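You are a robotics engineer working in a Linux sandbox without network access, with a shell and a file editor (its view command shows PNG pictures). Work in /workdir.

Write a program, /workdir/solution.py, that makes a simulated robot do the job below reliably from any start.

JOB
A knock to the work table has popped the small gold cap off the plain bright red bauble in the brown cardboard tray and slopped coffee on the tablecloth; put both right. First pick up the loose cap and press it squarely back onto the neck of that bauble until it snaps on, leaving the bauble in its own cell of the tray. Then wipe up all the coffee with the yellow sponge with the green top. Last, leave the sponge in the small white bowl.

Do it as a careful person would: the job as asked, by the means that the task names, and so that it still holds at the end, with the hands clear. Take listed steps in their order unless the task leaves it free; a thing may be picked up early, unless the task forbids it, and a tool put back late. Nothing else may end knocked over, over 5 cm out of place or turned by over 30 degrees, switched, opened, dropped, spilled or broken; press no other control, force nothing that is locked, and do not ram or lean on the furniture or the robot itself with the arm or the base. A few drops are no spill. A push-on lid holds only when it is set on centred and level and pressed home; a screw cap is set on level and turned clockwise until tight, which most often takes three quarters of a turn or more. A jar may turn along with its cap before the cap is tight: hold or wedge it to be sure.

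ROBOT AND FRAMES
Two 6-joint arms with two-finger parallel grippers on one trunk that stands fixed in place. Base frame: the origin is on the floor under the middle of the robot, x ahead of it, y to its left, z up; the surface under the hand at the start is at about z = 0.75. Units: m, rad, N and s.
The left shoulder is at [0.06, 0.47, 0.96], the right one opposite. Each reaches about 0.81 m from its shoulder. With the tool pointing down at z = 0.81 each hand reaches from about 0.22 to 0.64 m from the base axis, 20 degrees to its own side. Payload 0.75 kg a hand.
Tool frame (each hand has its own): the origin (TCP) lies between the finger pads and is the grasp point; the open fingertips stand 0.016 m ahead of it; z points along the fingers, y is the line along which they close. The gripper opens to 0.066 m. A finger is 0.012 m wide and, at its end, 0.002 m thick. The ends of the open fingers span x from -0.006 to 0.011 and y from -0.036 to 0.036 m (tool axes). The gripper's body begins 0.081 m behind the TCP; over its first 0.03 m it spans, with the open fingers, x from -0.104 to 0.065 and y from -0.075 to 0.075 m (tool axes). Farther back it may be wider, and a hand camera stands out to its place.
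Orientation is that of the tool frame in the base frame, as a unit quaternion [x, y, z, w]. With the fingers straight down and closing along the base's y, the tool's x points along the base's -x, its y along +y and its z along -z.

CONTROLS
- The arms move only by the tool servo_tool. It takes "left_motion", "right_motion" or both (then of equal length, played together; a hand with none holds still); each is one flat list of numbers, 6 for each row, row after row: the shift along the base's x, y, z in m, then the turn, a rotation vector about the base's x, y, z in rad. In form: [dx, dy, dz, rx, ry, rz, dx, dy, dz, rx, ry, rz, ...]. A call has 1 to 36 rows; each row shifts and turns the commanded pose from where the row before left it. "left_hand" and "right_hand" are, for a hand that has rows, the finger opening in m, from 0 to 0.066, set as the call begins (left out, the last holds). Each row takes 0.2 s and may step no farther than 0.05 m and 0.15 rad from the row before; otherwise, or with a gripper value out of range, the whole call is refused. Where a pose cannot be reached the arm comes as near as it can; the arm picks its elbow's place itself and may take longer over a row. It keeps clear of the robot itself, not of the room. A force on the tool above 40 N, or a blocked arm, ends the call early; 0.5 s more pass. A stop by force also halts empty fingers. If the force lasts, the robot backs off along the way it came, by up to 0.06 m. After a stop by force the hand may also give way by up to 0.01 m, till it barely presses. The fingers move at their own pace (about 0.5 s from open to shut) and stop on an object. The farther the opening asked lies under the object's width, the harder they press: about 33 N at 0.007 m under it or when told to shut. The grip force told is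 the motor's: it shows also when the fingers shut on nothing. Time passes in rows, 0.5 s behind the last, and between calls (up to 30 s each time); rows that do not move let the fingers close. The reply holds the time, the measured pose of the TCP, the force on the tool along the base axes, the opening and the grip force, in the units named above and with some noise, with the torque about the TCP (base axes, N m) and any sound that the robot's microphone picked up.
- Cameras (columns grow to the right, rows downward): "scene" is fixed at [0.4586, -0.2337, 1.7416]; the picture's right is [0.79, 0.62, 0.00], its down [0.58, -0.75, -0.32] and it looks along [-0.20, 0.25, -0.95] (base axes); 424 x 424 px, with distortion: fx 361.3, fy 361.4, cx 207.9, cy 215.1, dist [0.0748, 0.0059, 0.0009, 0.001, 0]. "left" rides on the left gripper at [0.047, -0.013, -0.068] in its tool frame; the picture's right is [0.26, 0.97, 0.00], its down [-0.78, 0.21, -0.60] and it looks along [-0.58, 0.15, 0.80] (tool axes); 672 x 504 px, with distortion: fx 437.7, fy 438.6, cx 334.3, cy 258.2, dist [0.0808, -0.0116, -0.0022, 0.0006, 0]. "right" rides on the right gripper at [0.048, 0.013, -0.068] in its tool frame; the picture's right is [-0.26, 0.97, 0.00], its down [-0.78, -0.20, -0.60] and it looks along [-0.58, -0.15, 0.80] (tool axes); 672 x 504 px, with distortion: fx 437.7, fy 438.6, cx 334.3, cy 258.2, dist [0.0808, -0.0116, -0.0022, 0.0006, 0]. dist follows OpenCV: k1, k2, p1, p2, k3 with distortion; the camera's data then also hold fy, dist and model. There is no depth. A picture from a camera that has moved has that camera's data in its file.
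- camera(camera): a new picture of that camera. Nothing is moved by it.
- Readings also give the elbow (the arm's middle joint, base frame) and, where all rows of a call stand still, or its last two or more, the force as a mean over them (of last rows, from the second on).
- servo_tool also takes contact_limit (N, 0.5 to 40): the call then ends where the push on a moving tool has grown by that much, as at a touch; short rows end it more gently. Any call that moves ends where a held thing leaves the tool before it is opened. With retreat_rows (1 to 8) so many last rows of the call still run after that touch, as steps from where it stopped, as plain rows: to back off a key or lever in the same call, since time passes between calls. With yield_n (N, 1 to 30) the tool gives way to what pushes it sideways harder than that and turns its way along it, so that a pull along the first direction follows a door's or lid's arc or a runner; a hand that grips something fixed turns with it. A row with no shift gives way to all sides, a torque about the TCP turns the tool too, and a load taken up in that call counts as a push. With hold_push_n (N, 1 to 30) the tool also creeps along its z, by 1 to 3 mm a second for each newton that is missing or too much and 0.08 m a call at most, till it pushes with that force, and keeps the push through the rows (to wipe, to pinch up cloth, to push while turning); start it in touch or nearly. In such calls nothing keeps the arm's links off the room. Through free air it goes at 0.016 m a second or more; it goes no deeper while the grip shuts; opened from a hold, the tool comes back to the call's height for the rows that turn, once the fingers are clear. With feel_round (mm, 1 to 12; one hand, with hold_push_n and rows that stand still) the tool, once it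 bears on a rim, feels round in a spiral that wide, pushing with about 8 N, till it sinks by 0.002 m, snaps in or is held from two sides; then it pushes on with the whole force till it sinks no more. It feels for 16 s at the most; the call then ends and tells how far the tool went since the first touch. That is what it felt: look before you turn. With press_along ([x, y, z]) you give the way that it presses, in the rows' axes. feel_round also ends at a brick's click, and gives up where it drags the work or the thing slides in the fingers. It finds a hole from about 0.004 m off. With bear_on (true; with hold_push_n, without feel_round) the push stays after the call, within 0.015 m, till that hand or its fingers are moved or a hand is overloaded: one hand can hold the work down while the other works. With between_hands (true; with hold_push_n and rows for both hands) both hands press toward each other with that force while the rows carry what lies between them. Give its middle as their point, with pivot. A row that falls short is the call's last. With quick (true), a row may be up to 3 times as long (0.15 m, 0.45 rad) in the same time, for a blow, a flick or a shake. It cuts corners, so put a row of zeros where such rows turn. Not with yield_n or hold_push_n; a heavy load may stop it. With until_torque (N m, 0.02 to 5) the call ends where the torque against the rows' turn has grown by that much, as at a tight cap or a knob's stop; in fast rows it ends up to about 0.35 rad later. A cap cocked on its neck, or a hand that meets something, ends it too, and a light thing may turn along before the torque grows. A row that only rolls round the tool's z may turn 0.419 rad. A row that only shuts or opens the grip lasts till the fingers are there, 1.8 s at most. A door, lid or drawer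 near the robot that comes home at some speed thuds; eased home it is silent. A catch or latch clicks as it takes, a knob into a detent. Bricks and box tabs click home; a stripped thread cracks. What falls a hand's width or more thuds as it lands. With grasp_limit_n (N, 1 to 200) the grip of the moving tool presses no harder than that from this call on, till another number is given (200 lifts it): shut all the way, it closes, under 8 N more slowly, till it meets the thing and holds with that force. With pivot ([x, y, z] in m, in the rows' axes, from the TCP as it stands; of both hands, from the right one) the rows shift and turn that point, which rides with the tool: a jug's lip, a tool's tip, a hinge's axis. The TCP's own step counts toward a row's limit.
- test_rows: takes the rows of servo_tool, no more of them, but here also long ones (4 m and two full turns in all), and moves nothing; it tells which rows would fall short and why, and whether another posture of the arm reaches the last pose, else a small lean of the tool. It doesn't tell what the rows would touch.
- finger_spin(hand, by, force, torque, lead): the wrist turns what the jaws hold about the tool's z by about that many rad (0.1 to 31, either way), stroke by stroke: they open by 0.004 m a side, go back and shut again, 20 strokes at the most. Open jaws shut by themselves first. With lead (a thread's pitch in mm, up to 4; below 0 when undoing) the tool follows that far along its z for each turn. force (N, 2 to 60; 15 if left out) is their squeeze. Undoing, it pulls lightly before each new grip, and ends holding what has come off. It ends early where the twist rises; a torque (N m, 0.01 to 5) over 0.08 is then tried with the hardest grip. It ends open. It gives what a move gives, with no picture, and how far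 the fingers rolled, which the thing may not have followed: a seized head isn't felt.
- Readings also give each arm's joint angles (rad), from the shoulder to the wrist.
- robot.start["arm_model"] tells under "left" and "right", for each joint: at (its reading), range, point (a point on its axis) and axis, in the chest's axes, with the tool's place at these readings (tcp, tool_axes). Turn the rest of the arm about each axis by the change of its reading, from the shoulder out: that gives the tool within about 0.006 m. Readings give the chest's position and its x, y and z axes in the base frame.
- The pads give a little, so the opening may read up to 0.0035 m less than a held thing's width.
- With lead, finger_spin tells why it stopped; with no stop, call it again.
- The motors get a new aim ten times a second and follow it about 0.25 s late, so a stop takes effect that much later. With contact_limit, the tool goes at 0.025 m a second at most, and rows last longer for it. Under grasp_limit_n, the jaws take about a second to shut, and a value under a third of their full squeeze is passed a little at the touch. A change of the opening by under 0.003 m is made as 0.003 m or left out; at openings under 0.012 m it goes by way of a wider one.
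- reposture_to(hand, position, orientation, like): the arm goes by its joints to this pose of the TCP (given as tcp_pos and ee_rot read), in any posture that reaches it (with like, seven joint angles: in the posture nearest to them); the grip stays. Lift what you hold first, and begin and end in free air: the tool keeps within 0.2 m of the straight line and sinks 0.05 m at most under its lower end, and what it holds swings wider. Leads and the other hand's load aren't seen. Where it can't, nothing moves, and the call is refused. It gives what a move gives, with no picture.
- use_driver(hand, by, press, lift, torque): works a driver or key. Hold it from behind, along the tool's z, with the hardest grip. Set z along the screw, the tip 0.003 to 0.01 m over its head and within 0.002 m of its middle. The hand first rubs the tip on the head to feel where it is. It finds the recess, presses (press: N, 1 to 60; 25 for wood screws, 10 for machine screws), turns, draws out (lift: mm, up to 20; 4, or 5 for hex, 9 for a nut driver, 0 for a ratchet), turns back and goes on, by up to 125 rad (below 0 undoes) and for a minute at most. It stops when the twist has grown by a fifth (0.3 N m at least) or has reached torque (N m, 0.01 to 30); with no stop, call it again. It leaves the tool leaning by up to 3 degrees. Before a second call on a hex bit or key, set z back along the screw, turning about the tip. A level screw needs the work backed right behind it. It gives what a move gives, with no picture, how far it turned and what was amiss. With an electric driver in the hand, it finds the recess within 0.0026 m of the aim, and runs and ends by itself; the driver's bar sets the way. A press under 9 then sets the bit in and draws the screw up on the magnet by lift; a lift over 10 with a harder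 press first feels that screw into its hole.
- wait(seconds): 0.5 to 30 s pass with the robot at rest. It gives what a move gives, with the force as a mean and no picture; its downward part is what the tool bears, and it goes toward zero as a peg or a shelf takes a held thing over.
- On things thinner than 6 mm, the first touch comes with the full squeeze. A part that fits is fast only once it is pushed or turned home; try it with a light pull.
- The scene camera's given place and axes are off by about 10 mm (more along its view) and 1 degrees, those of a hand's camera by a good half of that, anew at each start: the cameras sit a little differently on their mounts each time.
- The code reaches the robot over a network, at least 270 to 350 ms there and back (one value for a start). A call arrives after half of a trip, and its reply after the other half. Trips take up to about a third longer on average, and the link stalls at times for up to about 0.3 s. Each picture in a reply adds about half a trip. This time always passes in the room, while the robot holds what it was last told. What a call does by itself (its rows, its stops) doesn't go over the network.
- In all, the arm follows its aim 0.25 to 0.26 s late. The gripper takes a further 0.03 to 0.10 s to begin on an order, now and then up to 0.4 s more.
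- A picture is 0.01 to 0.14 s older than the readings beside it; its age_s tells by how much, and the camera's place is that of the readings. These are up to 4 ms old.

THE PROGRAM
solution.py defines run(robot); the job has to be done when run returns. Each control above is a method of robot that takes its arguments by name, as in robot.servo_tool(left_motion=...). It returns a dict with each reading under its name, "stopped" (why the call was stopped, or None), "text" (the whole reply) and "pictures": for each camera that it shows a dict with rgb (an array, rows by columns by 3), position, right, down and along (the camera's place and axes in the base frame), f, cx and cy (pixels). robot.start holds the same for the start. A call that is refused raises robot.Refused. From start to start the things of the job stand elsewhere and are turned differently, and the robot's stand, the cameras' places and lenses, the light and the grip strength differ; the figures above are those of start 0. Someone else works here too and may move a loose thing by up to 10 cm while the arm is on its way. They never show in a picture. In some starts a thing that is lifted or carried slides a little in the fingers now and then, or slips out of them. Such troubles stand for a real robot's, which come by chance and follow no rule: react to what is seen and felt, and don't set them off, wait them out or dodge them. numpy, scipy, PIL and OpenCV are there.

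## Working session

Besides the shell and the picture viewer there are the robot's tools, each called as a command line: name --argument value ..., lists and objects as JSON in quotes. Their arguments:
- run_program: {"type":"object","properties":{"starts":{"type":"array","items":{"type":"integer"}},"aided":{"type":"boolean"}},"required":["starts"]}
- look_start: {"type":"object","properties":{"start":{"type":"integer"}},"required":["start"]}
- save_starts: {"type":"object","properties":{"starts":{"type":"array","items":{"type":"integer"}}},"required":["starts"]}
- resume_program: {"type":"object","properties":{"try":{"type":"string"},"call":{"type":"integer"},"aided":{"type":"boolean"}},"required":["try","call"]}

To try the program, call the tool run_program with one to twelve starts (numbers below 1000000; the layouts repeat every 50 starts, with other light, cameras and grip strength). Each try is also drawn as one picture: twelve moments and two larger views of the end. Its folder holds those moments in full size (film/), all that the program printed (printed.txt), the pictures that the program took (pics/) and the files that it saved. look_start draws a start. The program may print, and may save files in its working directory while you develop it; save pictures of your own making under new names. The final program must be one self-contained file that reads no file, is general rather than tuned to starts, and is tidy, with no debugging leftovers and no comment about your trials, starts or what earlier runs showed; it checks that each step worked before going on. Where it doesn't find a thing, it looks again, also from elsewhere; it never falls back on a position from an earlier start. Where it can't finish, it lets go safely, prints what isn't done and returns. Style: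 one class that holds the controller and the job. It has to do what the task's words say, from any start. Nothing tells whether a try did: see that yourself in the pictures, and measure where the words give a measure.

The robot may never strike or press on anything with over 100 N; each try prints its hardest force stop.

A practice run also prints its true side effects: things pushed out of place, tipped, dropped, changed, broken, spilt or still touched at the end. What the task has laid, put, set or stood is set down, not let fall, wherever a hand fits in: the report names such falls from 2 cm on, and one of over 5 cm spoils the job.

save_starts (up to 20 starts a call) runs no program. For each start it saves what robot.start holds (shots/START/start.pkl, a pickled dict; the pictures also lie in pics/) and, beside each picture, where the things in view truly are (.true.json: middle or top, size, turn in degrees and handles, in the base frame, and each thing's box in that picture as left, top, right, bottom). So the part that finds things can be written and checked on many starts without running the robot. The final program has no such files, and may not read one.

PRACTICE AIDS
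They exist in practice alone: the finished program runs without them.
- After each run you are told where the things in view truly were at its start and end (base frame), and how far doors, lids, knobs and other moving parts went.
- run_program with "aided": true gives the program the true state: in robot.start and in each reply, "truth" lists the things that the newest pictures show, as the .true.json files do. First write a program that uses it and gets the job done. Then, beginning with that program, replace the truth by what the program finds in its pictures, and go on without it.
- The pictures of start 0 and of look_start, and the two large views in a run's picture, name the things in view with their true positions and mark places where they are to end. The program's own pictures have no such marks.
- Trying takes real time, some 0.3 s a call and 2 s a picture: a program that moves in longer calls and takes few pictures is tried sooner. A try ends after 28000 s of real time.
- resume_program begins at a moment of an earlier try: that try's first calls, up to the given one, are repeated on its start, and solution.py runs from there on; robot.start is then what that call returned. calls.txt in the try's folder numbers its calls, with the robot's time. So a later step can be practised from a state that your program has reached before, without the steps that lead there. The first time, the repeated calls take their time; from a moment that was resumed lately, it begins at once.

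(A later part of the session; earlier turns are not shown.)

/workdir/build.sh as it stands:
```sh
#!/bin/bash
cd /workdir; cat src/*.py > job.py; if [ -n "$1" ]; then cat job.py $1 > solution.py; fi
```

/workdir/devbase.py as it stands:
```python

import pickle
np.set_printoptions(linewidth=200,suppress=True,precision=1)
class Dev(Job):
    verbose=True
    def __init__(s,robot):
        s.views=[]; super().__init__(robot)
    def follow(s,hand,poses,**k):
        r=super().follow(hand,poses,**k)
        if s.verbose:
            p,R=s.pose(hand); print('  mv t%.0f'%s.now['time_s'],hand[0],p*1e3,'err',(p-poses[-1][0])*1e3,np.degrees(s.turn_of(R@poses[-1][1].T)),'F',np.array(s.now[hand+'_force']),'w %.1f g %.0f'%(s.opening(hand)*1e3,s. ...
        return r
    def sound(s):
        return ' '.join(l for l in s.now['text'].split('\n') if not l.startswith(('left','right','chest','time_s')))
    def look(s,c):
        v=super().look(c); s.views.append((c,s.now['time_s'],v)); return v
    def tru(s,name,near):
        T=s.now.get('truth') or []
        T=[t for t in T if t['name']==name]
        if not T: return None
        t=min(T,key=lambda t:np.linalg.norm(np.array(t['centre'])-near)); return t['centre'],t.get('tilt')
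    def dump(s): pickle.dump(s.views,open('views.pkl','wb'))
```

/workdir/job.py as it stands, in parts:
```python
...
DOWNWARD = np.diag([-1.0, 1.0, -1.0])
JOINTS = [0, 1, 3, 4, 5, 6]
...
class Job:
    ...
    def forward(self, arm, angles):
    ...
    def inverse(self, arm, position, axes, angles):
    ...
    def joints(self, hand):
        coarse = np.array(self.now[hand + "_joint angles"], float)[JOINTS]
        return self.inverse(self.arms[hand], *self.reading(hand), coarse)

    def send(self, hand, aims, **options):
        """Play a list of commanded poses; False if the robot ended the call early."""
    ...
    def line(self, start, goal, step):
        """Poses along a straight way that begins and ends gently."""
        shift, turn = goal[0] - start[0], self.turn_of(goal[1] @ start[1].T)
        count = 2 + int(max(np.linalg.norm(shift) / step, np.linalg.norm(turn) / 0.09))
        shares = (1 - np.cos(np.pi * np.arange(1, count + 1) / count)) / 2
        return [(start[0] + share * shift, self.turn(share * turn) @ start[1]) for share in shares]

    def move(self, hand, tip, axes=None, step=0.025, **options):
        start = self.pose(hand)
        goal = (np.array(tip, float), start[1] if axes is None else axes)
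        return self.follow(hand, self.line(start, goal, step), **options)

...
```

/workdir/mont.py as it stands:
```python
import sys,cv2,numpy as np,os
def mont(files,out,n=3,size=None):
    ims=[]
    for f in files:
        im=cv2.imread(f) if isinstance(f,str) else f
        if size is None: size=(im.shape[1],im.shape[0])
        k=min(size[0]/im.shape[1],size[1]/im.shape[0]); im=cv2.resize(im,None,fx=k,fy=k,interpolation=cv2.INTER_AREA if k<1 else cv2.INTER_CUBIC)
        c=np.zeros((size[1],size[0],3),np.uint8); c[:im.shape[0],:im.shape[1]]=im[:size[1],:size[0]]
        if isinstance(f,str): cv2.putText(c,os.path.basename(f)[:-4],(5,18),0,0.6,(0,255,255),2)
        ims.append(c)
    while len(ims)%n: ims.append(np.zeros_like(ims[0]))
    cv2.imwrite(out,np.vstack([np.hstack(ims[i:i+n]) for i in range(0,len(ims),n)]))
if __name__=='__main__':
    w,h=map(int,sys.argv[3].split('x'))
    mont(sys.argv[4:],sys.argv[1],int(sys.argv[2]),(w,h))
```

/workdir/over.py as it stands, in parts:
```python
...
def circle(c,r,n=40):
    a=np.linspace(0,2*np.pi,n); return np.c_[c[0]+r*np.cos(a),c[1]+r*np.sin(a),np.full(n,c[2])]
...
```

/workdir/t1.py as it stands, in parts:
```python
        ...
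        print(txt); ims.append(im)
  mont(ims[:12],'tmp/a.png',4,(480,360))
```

run_program --starts '[3]' --aided true

```text
start 3: the program ran to its end; ended at 79 s after 56 calls; force stops 0; side effects: plain bauble/cap tipped; sponge was laid on the spill, not wiped over it; picture: runs/007_start3/film.png
truly, at the start (base frame, m): plain bauble middle [0.374, 0.278, 0.786], turned -90.0 degrees; sponge middle [0.33, -0.394, 0.766]; weighing bowl middle [0.463, -0.268, 0.774], turned -166.0 degrees; bauble cap middle [0.374, 0.062, 0.823], turned -90.0 degrees; bauble cap middle [0.374, 0.134, 0.823], turned -90.0 degrees; bauble cap middle [0.374, 0.206, 0.823], turned -90.0 degrees; plain bauble middle [0.374, 0.062, 0.786], turned -90.0 degrees; plain bauble middle [0.374, 0.134, 0.786], turned -90.0 degrees; bauble cap middle [0.446, 0.134, 0.823], turned -90.0 degrees; bauble cap middle [0.29, 0.02, 0.759], turned -90.0 degrees; plain bauble middle [0.374, 0.206, 0.786], turned -90.0 degrees; bauble cap middle [0.446, 0.206, 0.823], turned -90.0 degrees; plain bauble middle [0.446, 0.134, 0.786], turned -90.0 degrees; bauble tray middle [0.41, 0.17, 0.764], turned -90.0 degrees; plain bauble middle [0.446, 0.206, 0.786], turned -90.0 degrees; bauble cap middle [0.446, 0.278, 0.823], turned -90.0 degrees
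truly, at the end (base frame, m): plain bauble middle [0.369, 0.28, 0.786], turned -96.0 degrees; sponge middle [0.33, -0.394, 0.766]; weighing bowl middle [0.463, -0.268, 0.774], turned -166.0 degrees; bauble cap middle [0.453, 0.275, 0.823], turned -90.0 degrees; bauble cap middle [0.374, 0.203, 0.823], turned -90.0 degrees; bauble cap middle [0.446, 0.203, 0.823], turned -90.0 degrees; plain bauble middle [0.449, 0.275, 0.786], turned -90.0 degrees; plain bauble middle [0.374, 0.203, 0.786], turned -90.0 degrees; bauble cap middle [0.419, 0.251, 0.76], turned 102.0 degrees; plain bauble middle [0.446, 0.203, 0.786], turned -90.0 degrees; bauble cap middle [0.374, 0.131, 0.823], turned -90.0 degrees; bauble cap middle [0.446, 0.131, 0.823], turned -90.0 degrees; bauble tray middle [0.41, 0.167, 0.764], turned -90.0 degrees; plain bauble middle [0.374, 0.131, 0.786], turned -90.0 degrees; plain bauble middle [0.446, 0.131, 0.786], turned -90.0 degrees; clear acrylic blank middle [0.545, 0.235, 0.751], turned -90.0 degrees
truly, parts that move: turntable switch slides from 0 (shut) to 14 (open) mm: 0 at the start, 0 to 0 on the way, 0 at the end
ay([374.8, 279.5, 784.3]), np.float64(0.6722222222222223)) neck None cap-ball [ 3.8 -3.8 37.5]
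  mv t49 l [373.1 278.4 819. ] err [ 0.1 -0.7  0.5] [-0.3  0.   0.1] F [ 5.2 -2.2  8.6] w 15.0 g 10  
gap -0.002 p [ 0.1 -0.4 -1.7] F [5.3, -2.6, 10.9]  ([0.374, 0.277, 0.828], 1) ([0.373, 0.279, 0.786], 2)
ball (array([374. , 280.3, 784. ]), np.float64(0.65)) neck None cap-ball [ 0.6 -1.7 34. ]
  mv t52 l [373.6 278.4 818.7] err [ 0.5 -0.7  2.2] [-0.3 -0.2 -0. ] F [ 6.1 -3.6 12.4] w 15.0 g 10  
gap -0.004 p [ 0.4 -0.5 -1.8] F [5.2, -3.2, 12.9]  ([0.375, 0.277, 0.828], 1) ([0.373, 0.278, 0.786], 2)
ball (array([373.9, 280. , 783.7]), np.float64(0.6388888888888888)) neck None cap-ball [ 0.9 -1.6 33.9]
  mv t56 l [374.4 278.1 818.3] err [ 1.4 -1.   3.8] [-0.3 -0.4 -0. ] F [ 4.1 -1.  14.4] w 15.0 g 10  
gap -0.006 p [ 1.5 -0.9 -2.3] F [5.2, -1.9, 15.5]  ([0.376, 0.276, 0.828], 1) ([0.374, 0.278, 0.786], 1)
ball (array([374.6, 279.7, 783.7]), np.float64(0.6444444444444445)) neck None cap-ball [ 1.3 -1.6 33.9]
  mv t59 l [375.2 277.9 818.5] err [ 2.2 -1.1  6. ] [-0.6 -0.6 -0. ] F [ 3.8 -1.4 18.4] w 15.0 g 10  
gap -0.008 p [ 2.3 -1.  -2.1] F [3.3, -0.6, 18.4]  ([0.377, 0.276, 0.828], 1) ([0.374, 0.278, 0.786], 1)
ball (array([375.1, 279.2, 783.8]), np.float64(0.65)) neck None cap-ball [ 1.8 -1.5 33.9]
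  mv t62 l [377.5 278.  818.2] err [ 4.5 -1.   8.7] [-0.6 -1.3 -0. ] F [-2.3  2.8 18.9] w 15.0 g 10  
gap -0.011 p [ 4.4 -1.  -2.4] F [0.6, 2.0, 19.7]  ([0.379, 0.276, 0.828], 2) ([0.375, 0.277, 0.786], 3)
ball (array([376.2, 279. , 783.5]), np.float64(0.6777777777777778)) neck None cap-ball [ 2.9 -1.3 33.9]
  mv t66 l [379.4 276.9 818. ] err [ 6.4 -2.2 11.5] [-0.9 -1.9 -0.1] F [ 7.9 -2.1 25.5] w 15.0 g 10  
gap -0.014 p [ 6.4 -2.3 -2.6] F [6.8, -2.6, 26.5]  ([0.381, 0.275, 0.828], 3) ([0.376, 0.276, 0.786], 4)
ball (array([377.2, 277.9, 783.3]), np.float64(0.6611111111111111)) neck None cap-ball [ 3.9 -1.6 33.8]
  mv t69 l [381.  276.  818.1] err [ 7.9 -3.1 15.6] [-1.3 -2.4 -0.1] F [ 3.3 -0.5 28.4] w 15.0 g 10  
gap -0.018 p [ 7.9 -3.  -2.5] F [2.5, -0.2, 30.8]  ([0.382, 0.274, 0.828], 3) ([0.377, 0.275, 0.786], 5)
ball (array([378.1, 277.3, 783.3]), np.float64(0.6888888888888889)) neck None cap-ball [ 4.8 -1.6 33.8]
  mv t73 l [385.7 274.6 818.9] err [ 4.8 -1.5  0.9] [-0.3 -0.4 -0.1] F [ 6.5 -3.5  1.3] w 15.0 g 10  
  mv t78 l [378.1 276.7 887.5] err [ 4.1 -1.3  3.5] [-0.2 -0.4 -0.1] F [ 8.4 -3.7  1.9] w 35.1 g 0  
([0.374, 0.203, 0.823], 0) ([0.369, 0.28, 0.786], 13)
```

```bash
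cd /workdir; head -32 runs/007_start3/printed.txt | sed 's/np.float64//g; s/array//g' | cut -c1-170; cat > vw.py <<'E'
import sys,pickle,numpy as np,cv2
from mont import mont
# vw.py run cols WxH crop(x0,y0,x1,y1|-) idx...
V=pickle.load(open(sys.argv[1]+'/views.pkl','rb')); w,h=map(int,sys.argv[3].split('x'))
idx=[]
for a in sys.argv[5:]:
    if ':' in a: l,u=a.split(':'); idx+=list(range(int(l),min(int(u),len(V))))
    else: idx.append(int(a))
ims=[]
for i in idx or range(len(V)):
    c,t,v=V[i][:3]; im=v.rgb[...,::-1].copy()
    if sys.argv[4]!='-' and c!='scene': x0,y0,x1,y1=map(int,sys.argv[4].split(',')); im=im[y0:y1,x0:x1]
    k=min(w/im.shape[1],h/im.shape[0]); im=cv2.resize(im,None,fx=k,fy=k,interpolation=cv2.INTER_CUBIC if k>1 else cv2.INTER_AREA)
    cv2.putText(im,f'{i} t{t:.0f}',(4,16),0,.55,(0,255,255),2); ims.append(im)
mont(ims,'tmp/a.png',int(sys.argv[2]),(w,h)); print(len(V))
E
python3 vw.py runs/007_start3 5 340x340 220,50,480,310 2 4 5 6 7 8 9 10 11 12 13 16 20 21 22
```

```text
  mv t4 r [ 247.8 -500.7 1035.2] err [-2.2 -0.7  5.2] [ 0.9 -0.2  0. ] F [-1.   0.9  1.4] w 66.0 g 0  
  mv t8 l [279.3  22.8 875.8] err [-0.7  2.8 -4.2] [ 0.3  0.1 -0.1] F [  5.5 -10.5   2.4] w 66.0 g 0  
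up [ 1.6 -0.8] 0.5738665090036292
cap [292.3  22.7 756.5] [293.1  22.9 754. ]
  mv t11 l [289.4  29.4 785.8] err [-3.6  6.5 -4.2] [0.4 0.5 0.2] F [ 0.8 -0.9 -1.4] w 39.9 g 0  
mount 0.8229166666666666
cap [288.2  22.2 761.4] [291.3  22.7 754. ]
  mv t14 l [287.4  31.4 760.4] err [-3.9  8.8 -4.6] [ 1.4  0.3 -0.2] F [ 5.1 -7.8 -0.5] w 39.9 g 0  
cap [287.3  22.2 760.8] [291.1  22.7 754. ]
  mv t16 l [290.6  24.7 751.6] err [-0.5  2.  -0.9] [ 0.  -0.1  0. ] F [ 1.3 -3.8 -0.5] w 39.9 g 0  
cap [287.3  21.9 761. ] [291.5  22.9 754. ]
  mv t19 l [290.6  23.9 750.9] err [-0.9  1.  -1.6] [0.3 0.3 0. ] F [  6.8 -11.8   3. ] w 39.9 g 0  
cap [287.2  21.7 761. ] [291.3  22.8 754. ]
grip 0.0153 10.7 
held [-1.5  0.   0.9] ([0.29, 0.021, 0.76], 0)
  mv t26 l [290.3  22.6 864.7] err [-1.  -0.2 -5.3] [0.4 0.3 0. ] F [  7.6 -15.7  -0.5] w 15.0 g 10  
([0.29, 0.019, 0.872], 1)
  mv t30 l [375.3 277.6 881.5] err [ 1.3 -0.4  7.5] [-0.6  0.2  0.1] F [-5.8  3.5 -3.1] w 15.0 g 10  
ball (([375. , 277.6, 784.9]), (0.7166666666666667)) neck (([-0.4,  0.2]), (0.9375), (1.007617791807247)) cap-ball [ 2.1 -0.4 96.1]
up [0.  0.9] 0.3430294736118675
  mv t33 l [374.7 277.9 860.3] err [-0.3  0.3  0.5] [ 0.   0.6 -0. ] F [-4.6  2.5 -3.1] w 15.0 g 10  
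ball (([374.9, 279.4, 784.5]), (0.7444444444444445)) neck (([-0.1, -0.5]), (0.84375), (1.0041879438425318)) cap-ball [ 1.6 -1.9 75.2]
  mv t36 l [375.1 279.1 843.5] err [1.7 0.1 3. ] [-0.2 -0.2 -0.1] F [-6.3  2.3 -2.4] w 15.0 g 10  
ball (([374.8, 279.6, 784.5]), (0.7166666666666667)) neck (([-0.3, -0.3]), (0.609375), (0.9823706125099609)) cap-ball [ 2.3 -0.4 58.4]
  mv t38 l [372.8 280.  829.3] err [-0.5  0.7  0.9] [-0.1 -0.1  0.2] F [-2.5  2.5 -1.5] w 15.0 g 10  
ball (([374.8, 279.7, 784.6]), (0.65)) neck None cap-ball [-0.3  0.2 44.3]
  mv t41 l [373.7 278.9 824.6] err [ 0.4 -0.5  1.1] [-0.1 -0.2 -0.2] F [-5.1  3.5 -3. ] w 15.0 g 10  
ball (([374.4, 279.4, 784.4]), (0.6444444444444445)) neck None cap-ball [ 0.4 -1.4 39.4]
  mv t44 l [371.1 279.9 821. ] err [-1.8  0.7 -2.3] [0.2 0.3 0.2] F [-0.5  0.7 -4.6] w 15.0 g 10  
ball (([374.6, 279.4, 784.6]), (0.6055555555555555)) neck None cap-ball [-1.9  0.1 35.8]
  mv t46 l [376.7 276.2 822.4] err [ 3.7 -2.9  1.9] [-0.5 -0.4 -0. ] F [-10.3   5.9   3.3] w 15.0 g 10  
gap 0 p [ 4.1 -3.1  2. ] F [-9.1, 4.4, 2.4]  ([0.378, 0.275, 0.831], 1) ([0.374, 0.278, 0.786], 0)
23
```

View /workdir/tmp/a.png

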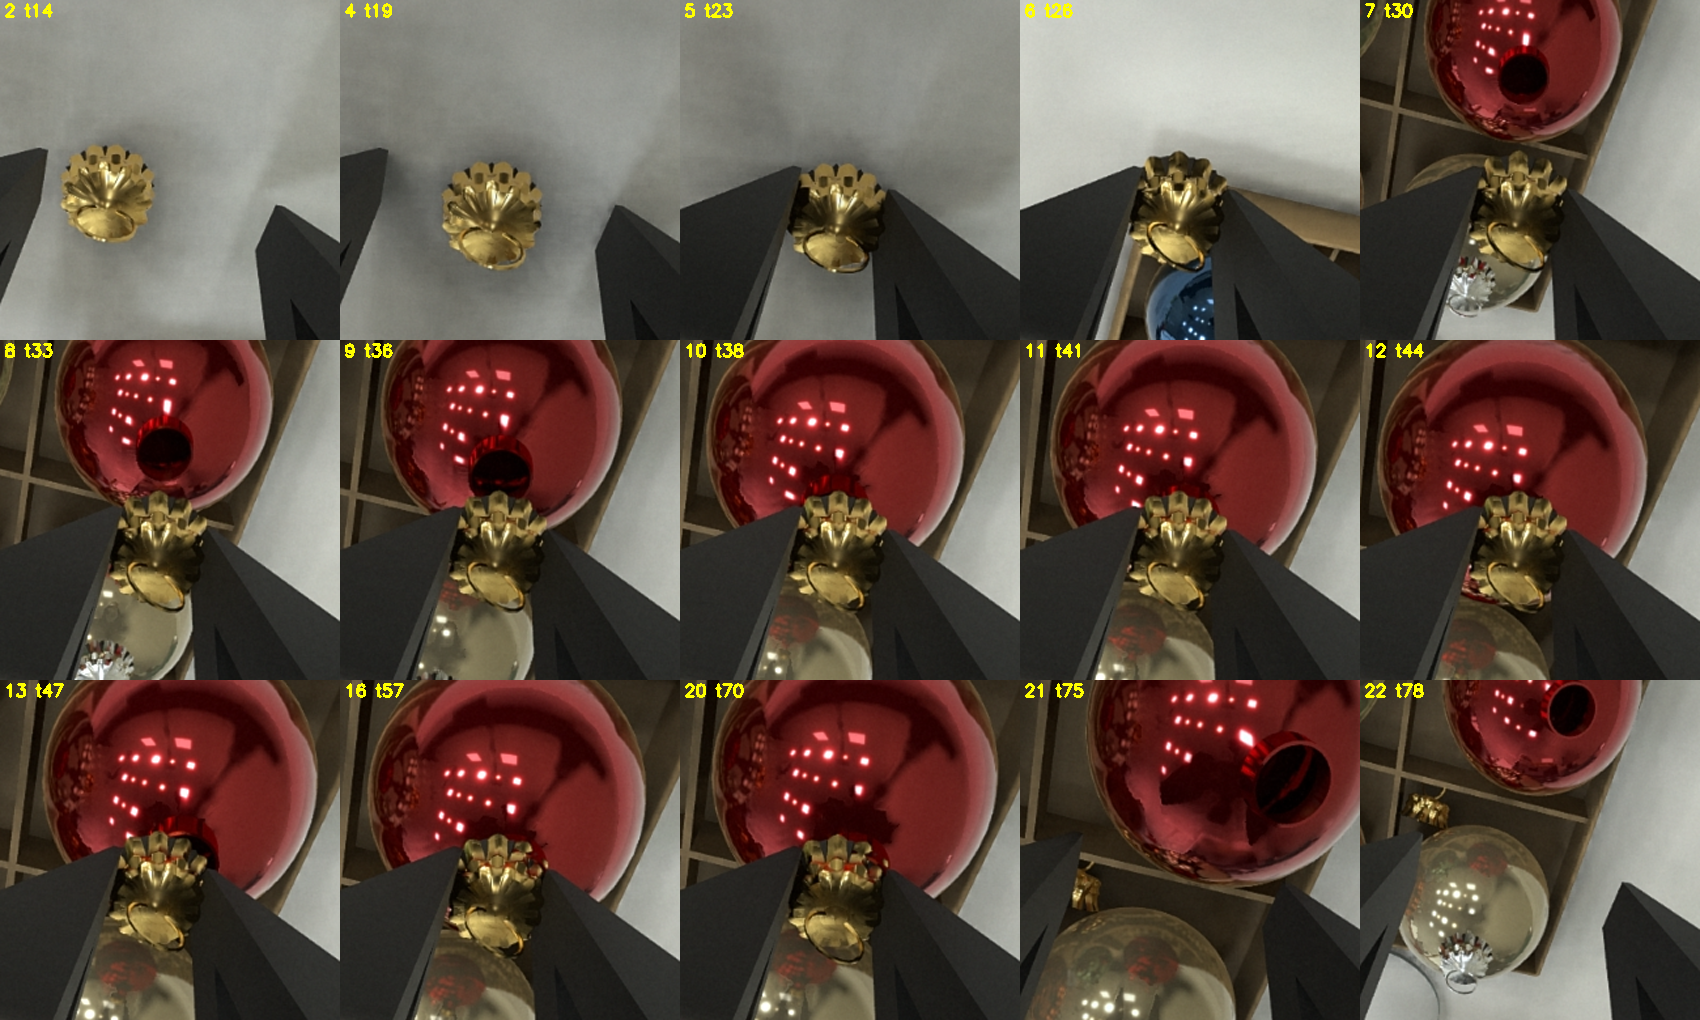

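```bash
cd /workdir
cat devbase.py > dev.py; cat >> dev.py <<'E'
def run(robot):
    J=Dev(robot); h='left'; arm=J.arms[h]; J.verbose=False; data=[]
    red=np.array(robot.start['truth'][0]['centre'])-[0,0,.002]; cap=red+[-.084,-.258,-.034]
    J.move('right',[.25,-.5,1.03],DOWNWARD)
    for name,P in (('red',red+[0,0,.09]),('cap',cap+[0,0,.04])):
        if name=='cap': J.move(h,cap+[0,0,.13],DOWNWARD,learn=False)
        J.move(h,P,DOWNWARD,learn=False)
        q0=J.inverse(arm,*arm.aim,J.joints(h))
        for j,A in ((0,12),(1,30),(2,22),(4,16)):
            for d in np.r_[np.arange(0,A,2),np.arange(A,-A,-2),np.arange(-A,1,2)]:
                q=q0.copy(); q[j]+=d*1e-3; a=J.forward(arm,q)[:2]
                J.send(h,[a,a])
                data.append((name,j,q,J.joints(h),np.array(J.now['left_joint angles'])[JOINTS],np.r_[J.now['left_force'],J.now['left_ft_torque']],J.forward(arm,q)[2]))
    pickle.dump(data,open('id.pkl','wb'))
E
./build.sh dev.py
```

```text
(no output)
```

run_program --starts '[3]' --aided true

```text
start 3: the program ran to its end; ended at 424 s after 332 calls; force stops 0; side effects: sponge was laid on the spill, not wiped over it; picture: runs/008_start3/film.png
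truly, at the start (base frame, m): plain bauble middle [0.374, 0.278, 0.786], turned -90.0 degrees; sponge middle [0.33, -0.394, 0.766]; weighing bowl middle [0.463, -0.268, 0.774], turned -166.0 degrees; bauble cap middle [0.374, 0.062, 0.823], turned -90.0 degrees; bauble cap middle [0.374, 0.134, 0.823], turned -90.0 degrees; bauble cap middle [0.374, 0.206, 0.823], turned -90.0 degrees; plain bauble middle [0.374, 0.062, 0.786], turned -90.0 degrees; plain bauble middle [0.374, 0.134, 0.786], turned -90.0 degrees; bauble cap middle [0.446, 0.134, 0.823], turned -90.0 degrees; bauble cap middle [0.29, 0.02, 0.759], turned -90.0 degrees; plain bauble middle [0.374, 0.206, 0.786], turned -90.0 degrees; bauble cap middle [0.446, 0.206, 0.823], turned -90.0 degrees; plain bauble middle [0.446, 0.134, 0.786], turned -90.0 degrees; bauble tray middle [0.41, 0.17, 0.764], turned -90.0 degrees; plain bauble middle [0.446, 0.206, 0.786], turned -90.0 degrees; bauble cap middle [0.446, 0.278, 0.823], turned -90.0 degrees
truly, at the end (base frame, m): plain bauble middle [0.374, 0.278, 0.786], turned -90.0 degrees; sponge middle [0.33, -0.394, 0.766]; weighing bowl middle [0.463, -0.268, 0.774], turned -166.0 degrees; bauble cap middle [0.29, 0.02, 0.759], turned -90.0 degrees; bauble cap middle [0.374, 0.062, 0.823], turned -90.0 degrees; plain bauble middle [0.374, 0.062, 0.786], turned -90.0 degrees; bauble cap middle [0.374, 0.134, 0.823], turned -90.0 degrees; plain bauble middle [0.374, 0.134, 0.786], turned -90.0 degrees; bauble cap middle [0.446, 0.134, 0.823], turned -90.0 degrees; plain bauble middle [0.446, 0.134, 0.786], turned -90.0 degrees; bauble tray middle [0.41, 0.17, 0.764], turned -90.0 degrees; bauble cap middle [0.374, 0.206, 0.823], turned -90.0 degrees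; plain bauble middle [0.374, 0.206, 0.786], turned -90.0 degrees; bauble cap middle [0.446, 0.206, 0.823], turned -90.0 degrees; plain bauble middle [0.446, 0.206, 0.786], turned -90.0 degrees; turntable switch middle [0.528, 0.107, 0.767], slid to 0.0 (shut 0.0, open 0.014)
truly, parts that move: turntable switch slides from 0 (shut) to 14 (open) mm: 0 at the start, 0 to 0 on the way, 0 at the end
```

```bash
cd /workdir; cat > an2.py <<'E'
import pickle,sys,glob,numpy as np,cv2
np.set_printoptions(linewidth=200,suppress=True,precision=2)
D=pickle.load(open(sorted(glob.glob('runs/*/id.pkl'))[-1],'rb'))
im=np.full((640,1600,3),255,np.uint8)
for r,name in enumerate(('red','cap')):
    X=[d for d in D if d[0]==name]; q0=X[0][2]
    print(name,'q0',q0)
    for c,j in enumerate((0,1,2,4)):
        Y=[d for d in X if d[1]==j]; o=np.array([200+400*c,160+320*r]); k=150/max(abs(d[2][j]-q0[j]) for d in Y)/1e3*.9
        cv2.line(im,tuple(o+[-150,150]),tuple(o+[150,-150]),(200,200,200))
        for idx,col in((3,(0,0,255)),(4,(255,0,0))):
            P=np.array([o+k*1e3*np.array([d[2][j]-q0[j],-(d[idx][j]-q0[j])]) for d in Y]).astype(np.int32)
            cv2.polylines(im,[P],False,col)
            for p in P: cv2.circle(im,tuple(p),2,col,-1)
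        cv2.putText(im,f'{name} j{j} {1/k*150:.0f}mrad',tuple(o-[190,140]),0,.6,(0,0,0))
        E=np.array([(d[2]-d[3])[j]*1e3 for d in Y]); F=np.array([d[5] for d in Y]); T=np.array([d[6].T@d[5] for d in Y]); T3=np.array([d[6][:3].T@d[5][:3] for d in Y])
        print(' j',j,'dF/dmrad',np.polyfit(E,F,1)[0],'tau',np.polyfit(E,T,1)[0],'others moved',np.ptp(np.array([d[3] for d in Y]),axis=0)*1e3)
cv2.imwrite('tmp/a.png',im)
E
python3 an2.py
```

```text
red q0 [0.54 0.19 1.93 0.   1.03 0.54]
 j 0 dF/dmrad [-0.58  0.55 -0.24 -0.01 -0.05 -0.01] tau [-0.06  0.09  0.28 -0.05  0.1  -0.01] others moved [22.27  4.12  2.8   4.4   5.16  6.35]
 j 1 dF/dmrad [-0.33  0.18  0.22  0.   -0.   -0.  ] tau [ 0.01 -0.06  0.07 -0.    0.07 -0.  ] others moved [ 8.05 29.04  4.41  8.59 11.75 11.95]
 j 2 dF/dmrad [ 1.05 -0.54  0.45 -0.    0.01 -0.  ] tau [-0.03 -0.24 -0.52 -0.01 -0.22 -0.  ] others moved [ 3.9   6.29 39.48  6.51  8.12  7.43]
 j 4 dF/dmrad [ 0.15 -0.11 -0.06 -0.01 -0.04 -0.  ] tau [ 0.01 -0.03 -0.09 -0.   -0.08 -0.  ] others moved [ 1.91  2.68  8.73  5.91 27.85  4.05]
cap q0 [1.09 0.72 1.34 0.   1.08 1.09]
 j 0 dF/dmrad [ 0.17  0.19 -0.07  0.    0.   -0.  ] tau [-0.12  0.05  0.05 -0.04  0.02 -0.  ] others moved [20.25  1.9   6.85  3.11  6.31  5.88]
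 j 1 dF/dmrad [-0.14  0.27  0.23  0.    0.   -0.  ] tau [-0.   -0.07  0.04 -0.    0.06 -0.  ] others moved [ 6.19 23.88 14.12  8.35 16.43 11.59]
 j 2 dF/dmrad [ 0.62 -1.23  0.15  0.01  0.   -0.  ] tau [ 0.01 -0.28 -0.5  -0.   -0.26 -0.  ] others moved [ 2.59  6.24 43.14  7.34 15.13  7.9 ]
 j 4 dF/dmrad [ 0.28 -0.57 -0.07 -0.01 -0.01 -0.  ] tau [ 0.01 -0.08 -0.21 -0.01 -0.14 -0.  ] others moved [ 1.79  2.33 10.61  5.93 28.46 10.57]
```

View /workdir/tmp/a.png

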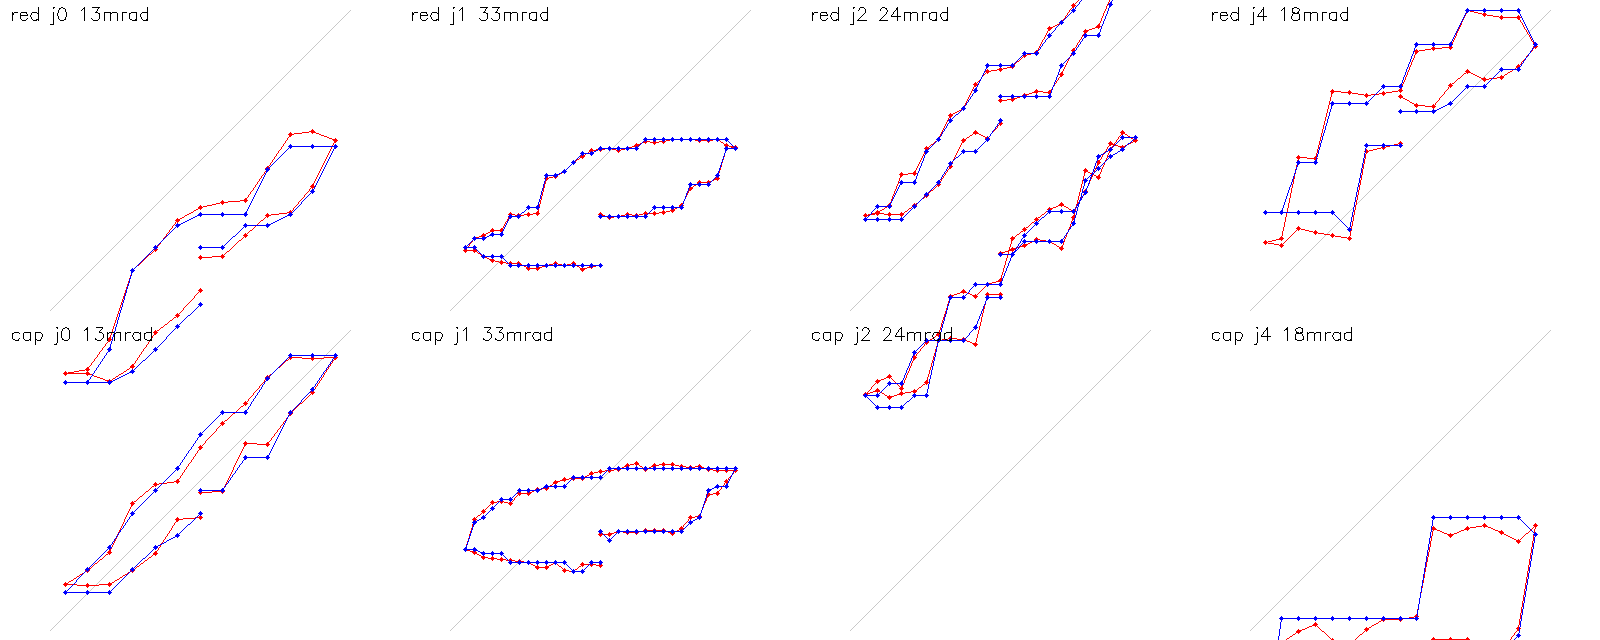

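```bash
cd /workdir; ls; wc -l src/*.py
```

```text
an1.py
an2.py
base.py
build.sh
dev.py
devbase.py
fing1.py
fing2.py
geo.py
job.py
kin.py
mont.py
over.py
pics
runs
sheet.py
sheet2.py
shots
solution.py
src
start0
t1.py
t2.py
tab.py
tmp
vw.py
   32 src/00_head.py
   19 src/05_init.py
   92 src/10_geom.py
  127 src/15_arm.py
  111 src/20_calib.py
  114 src/30_close.py
  495 total
```

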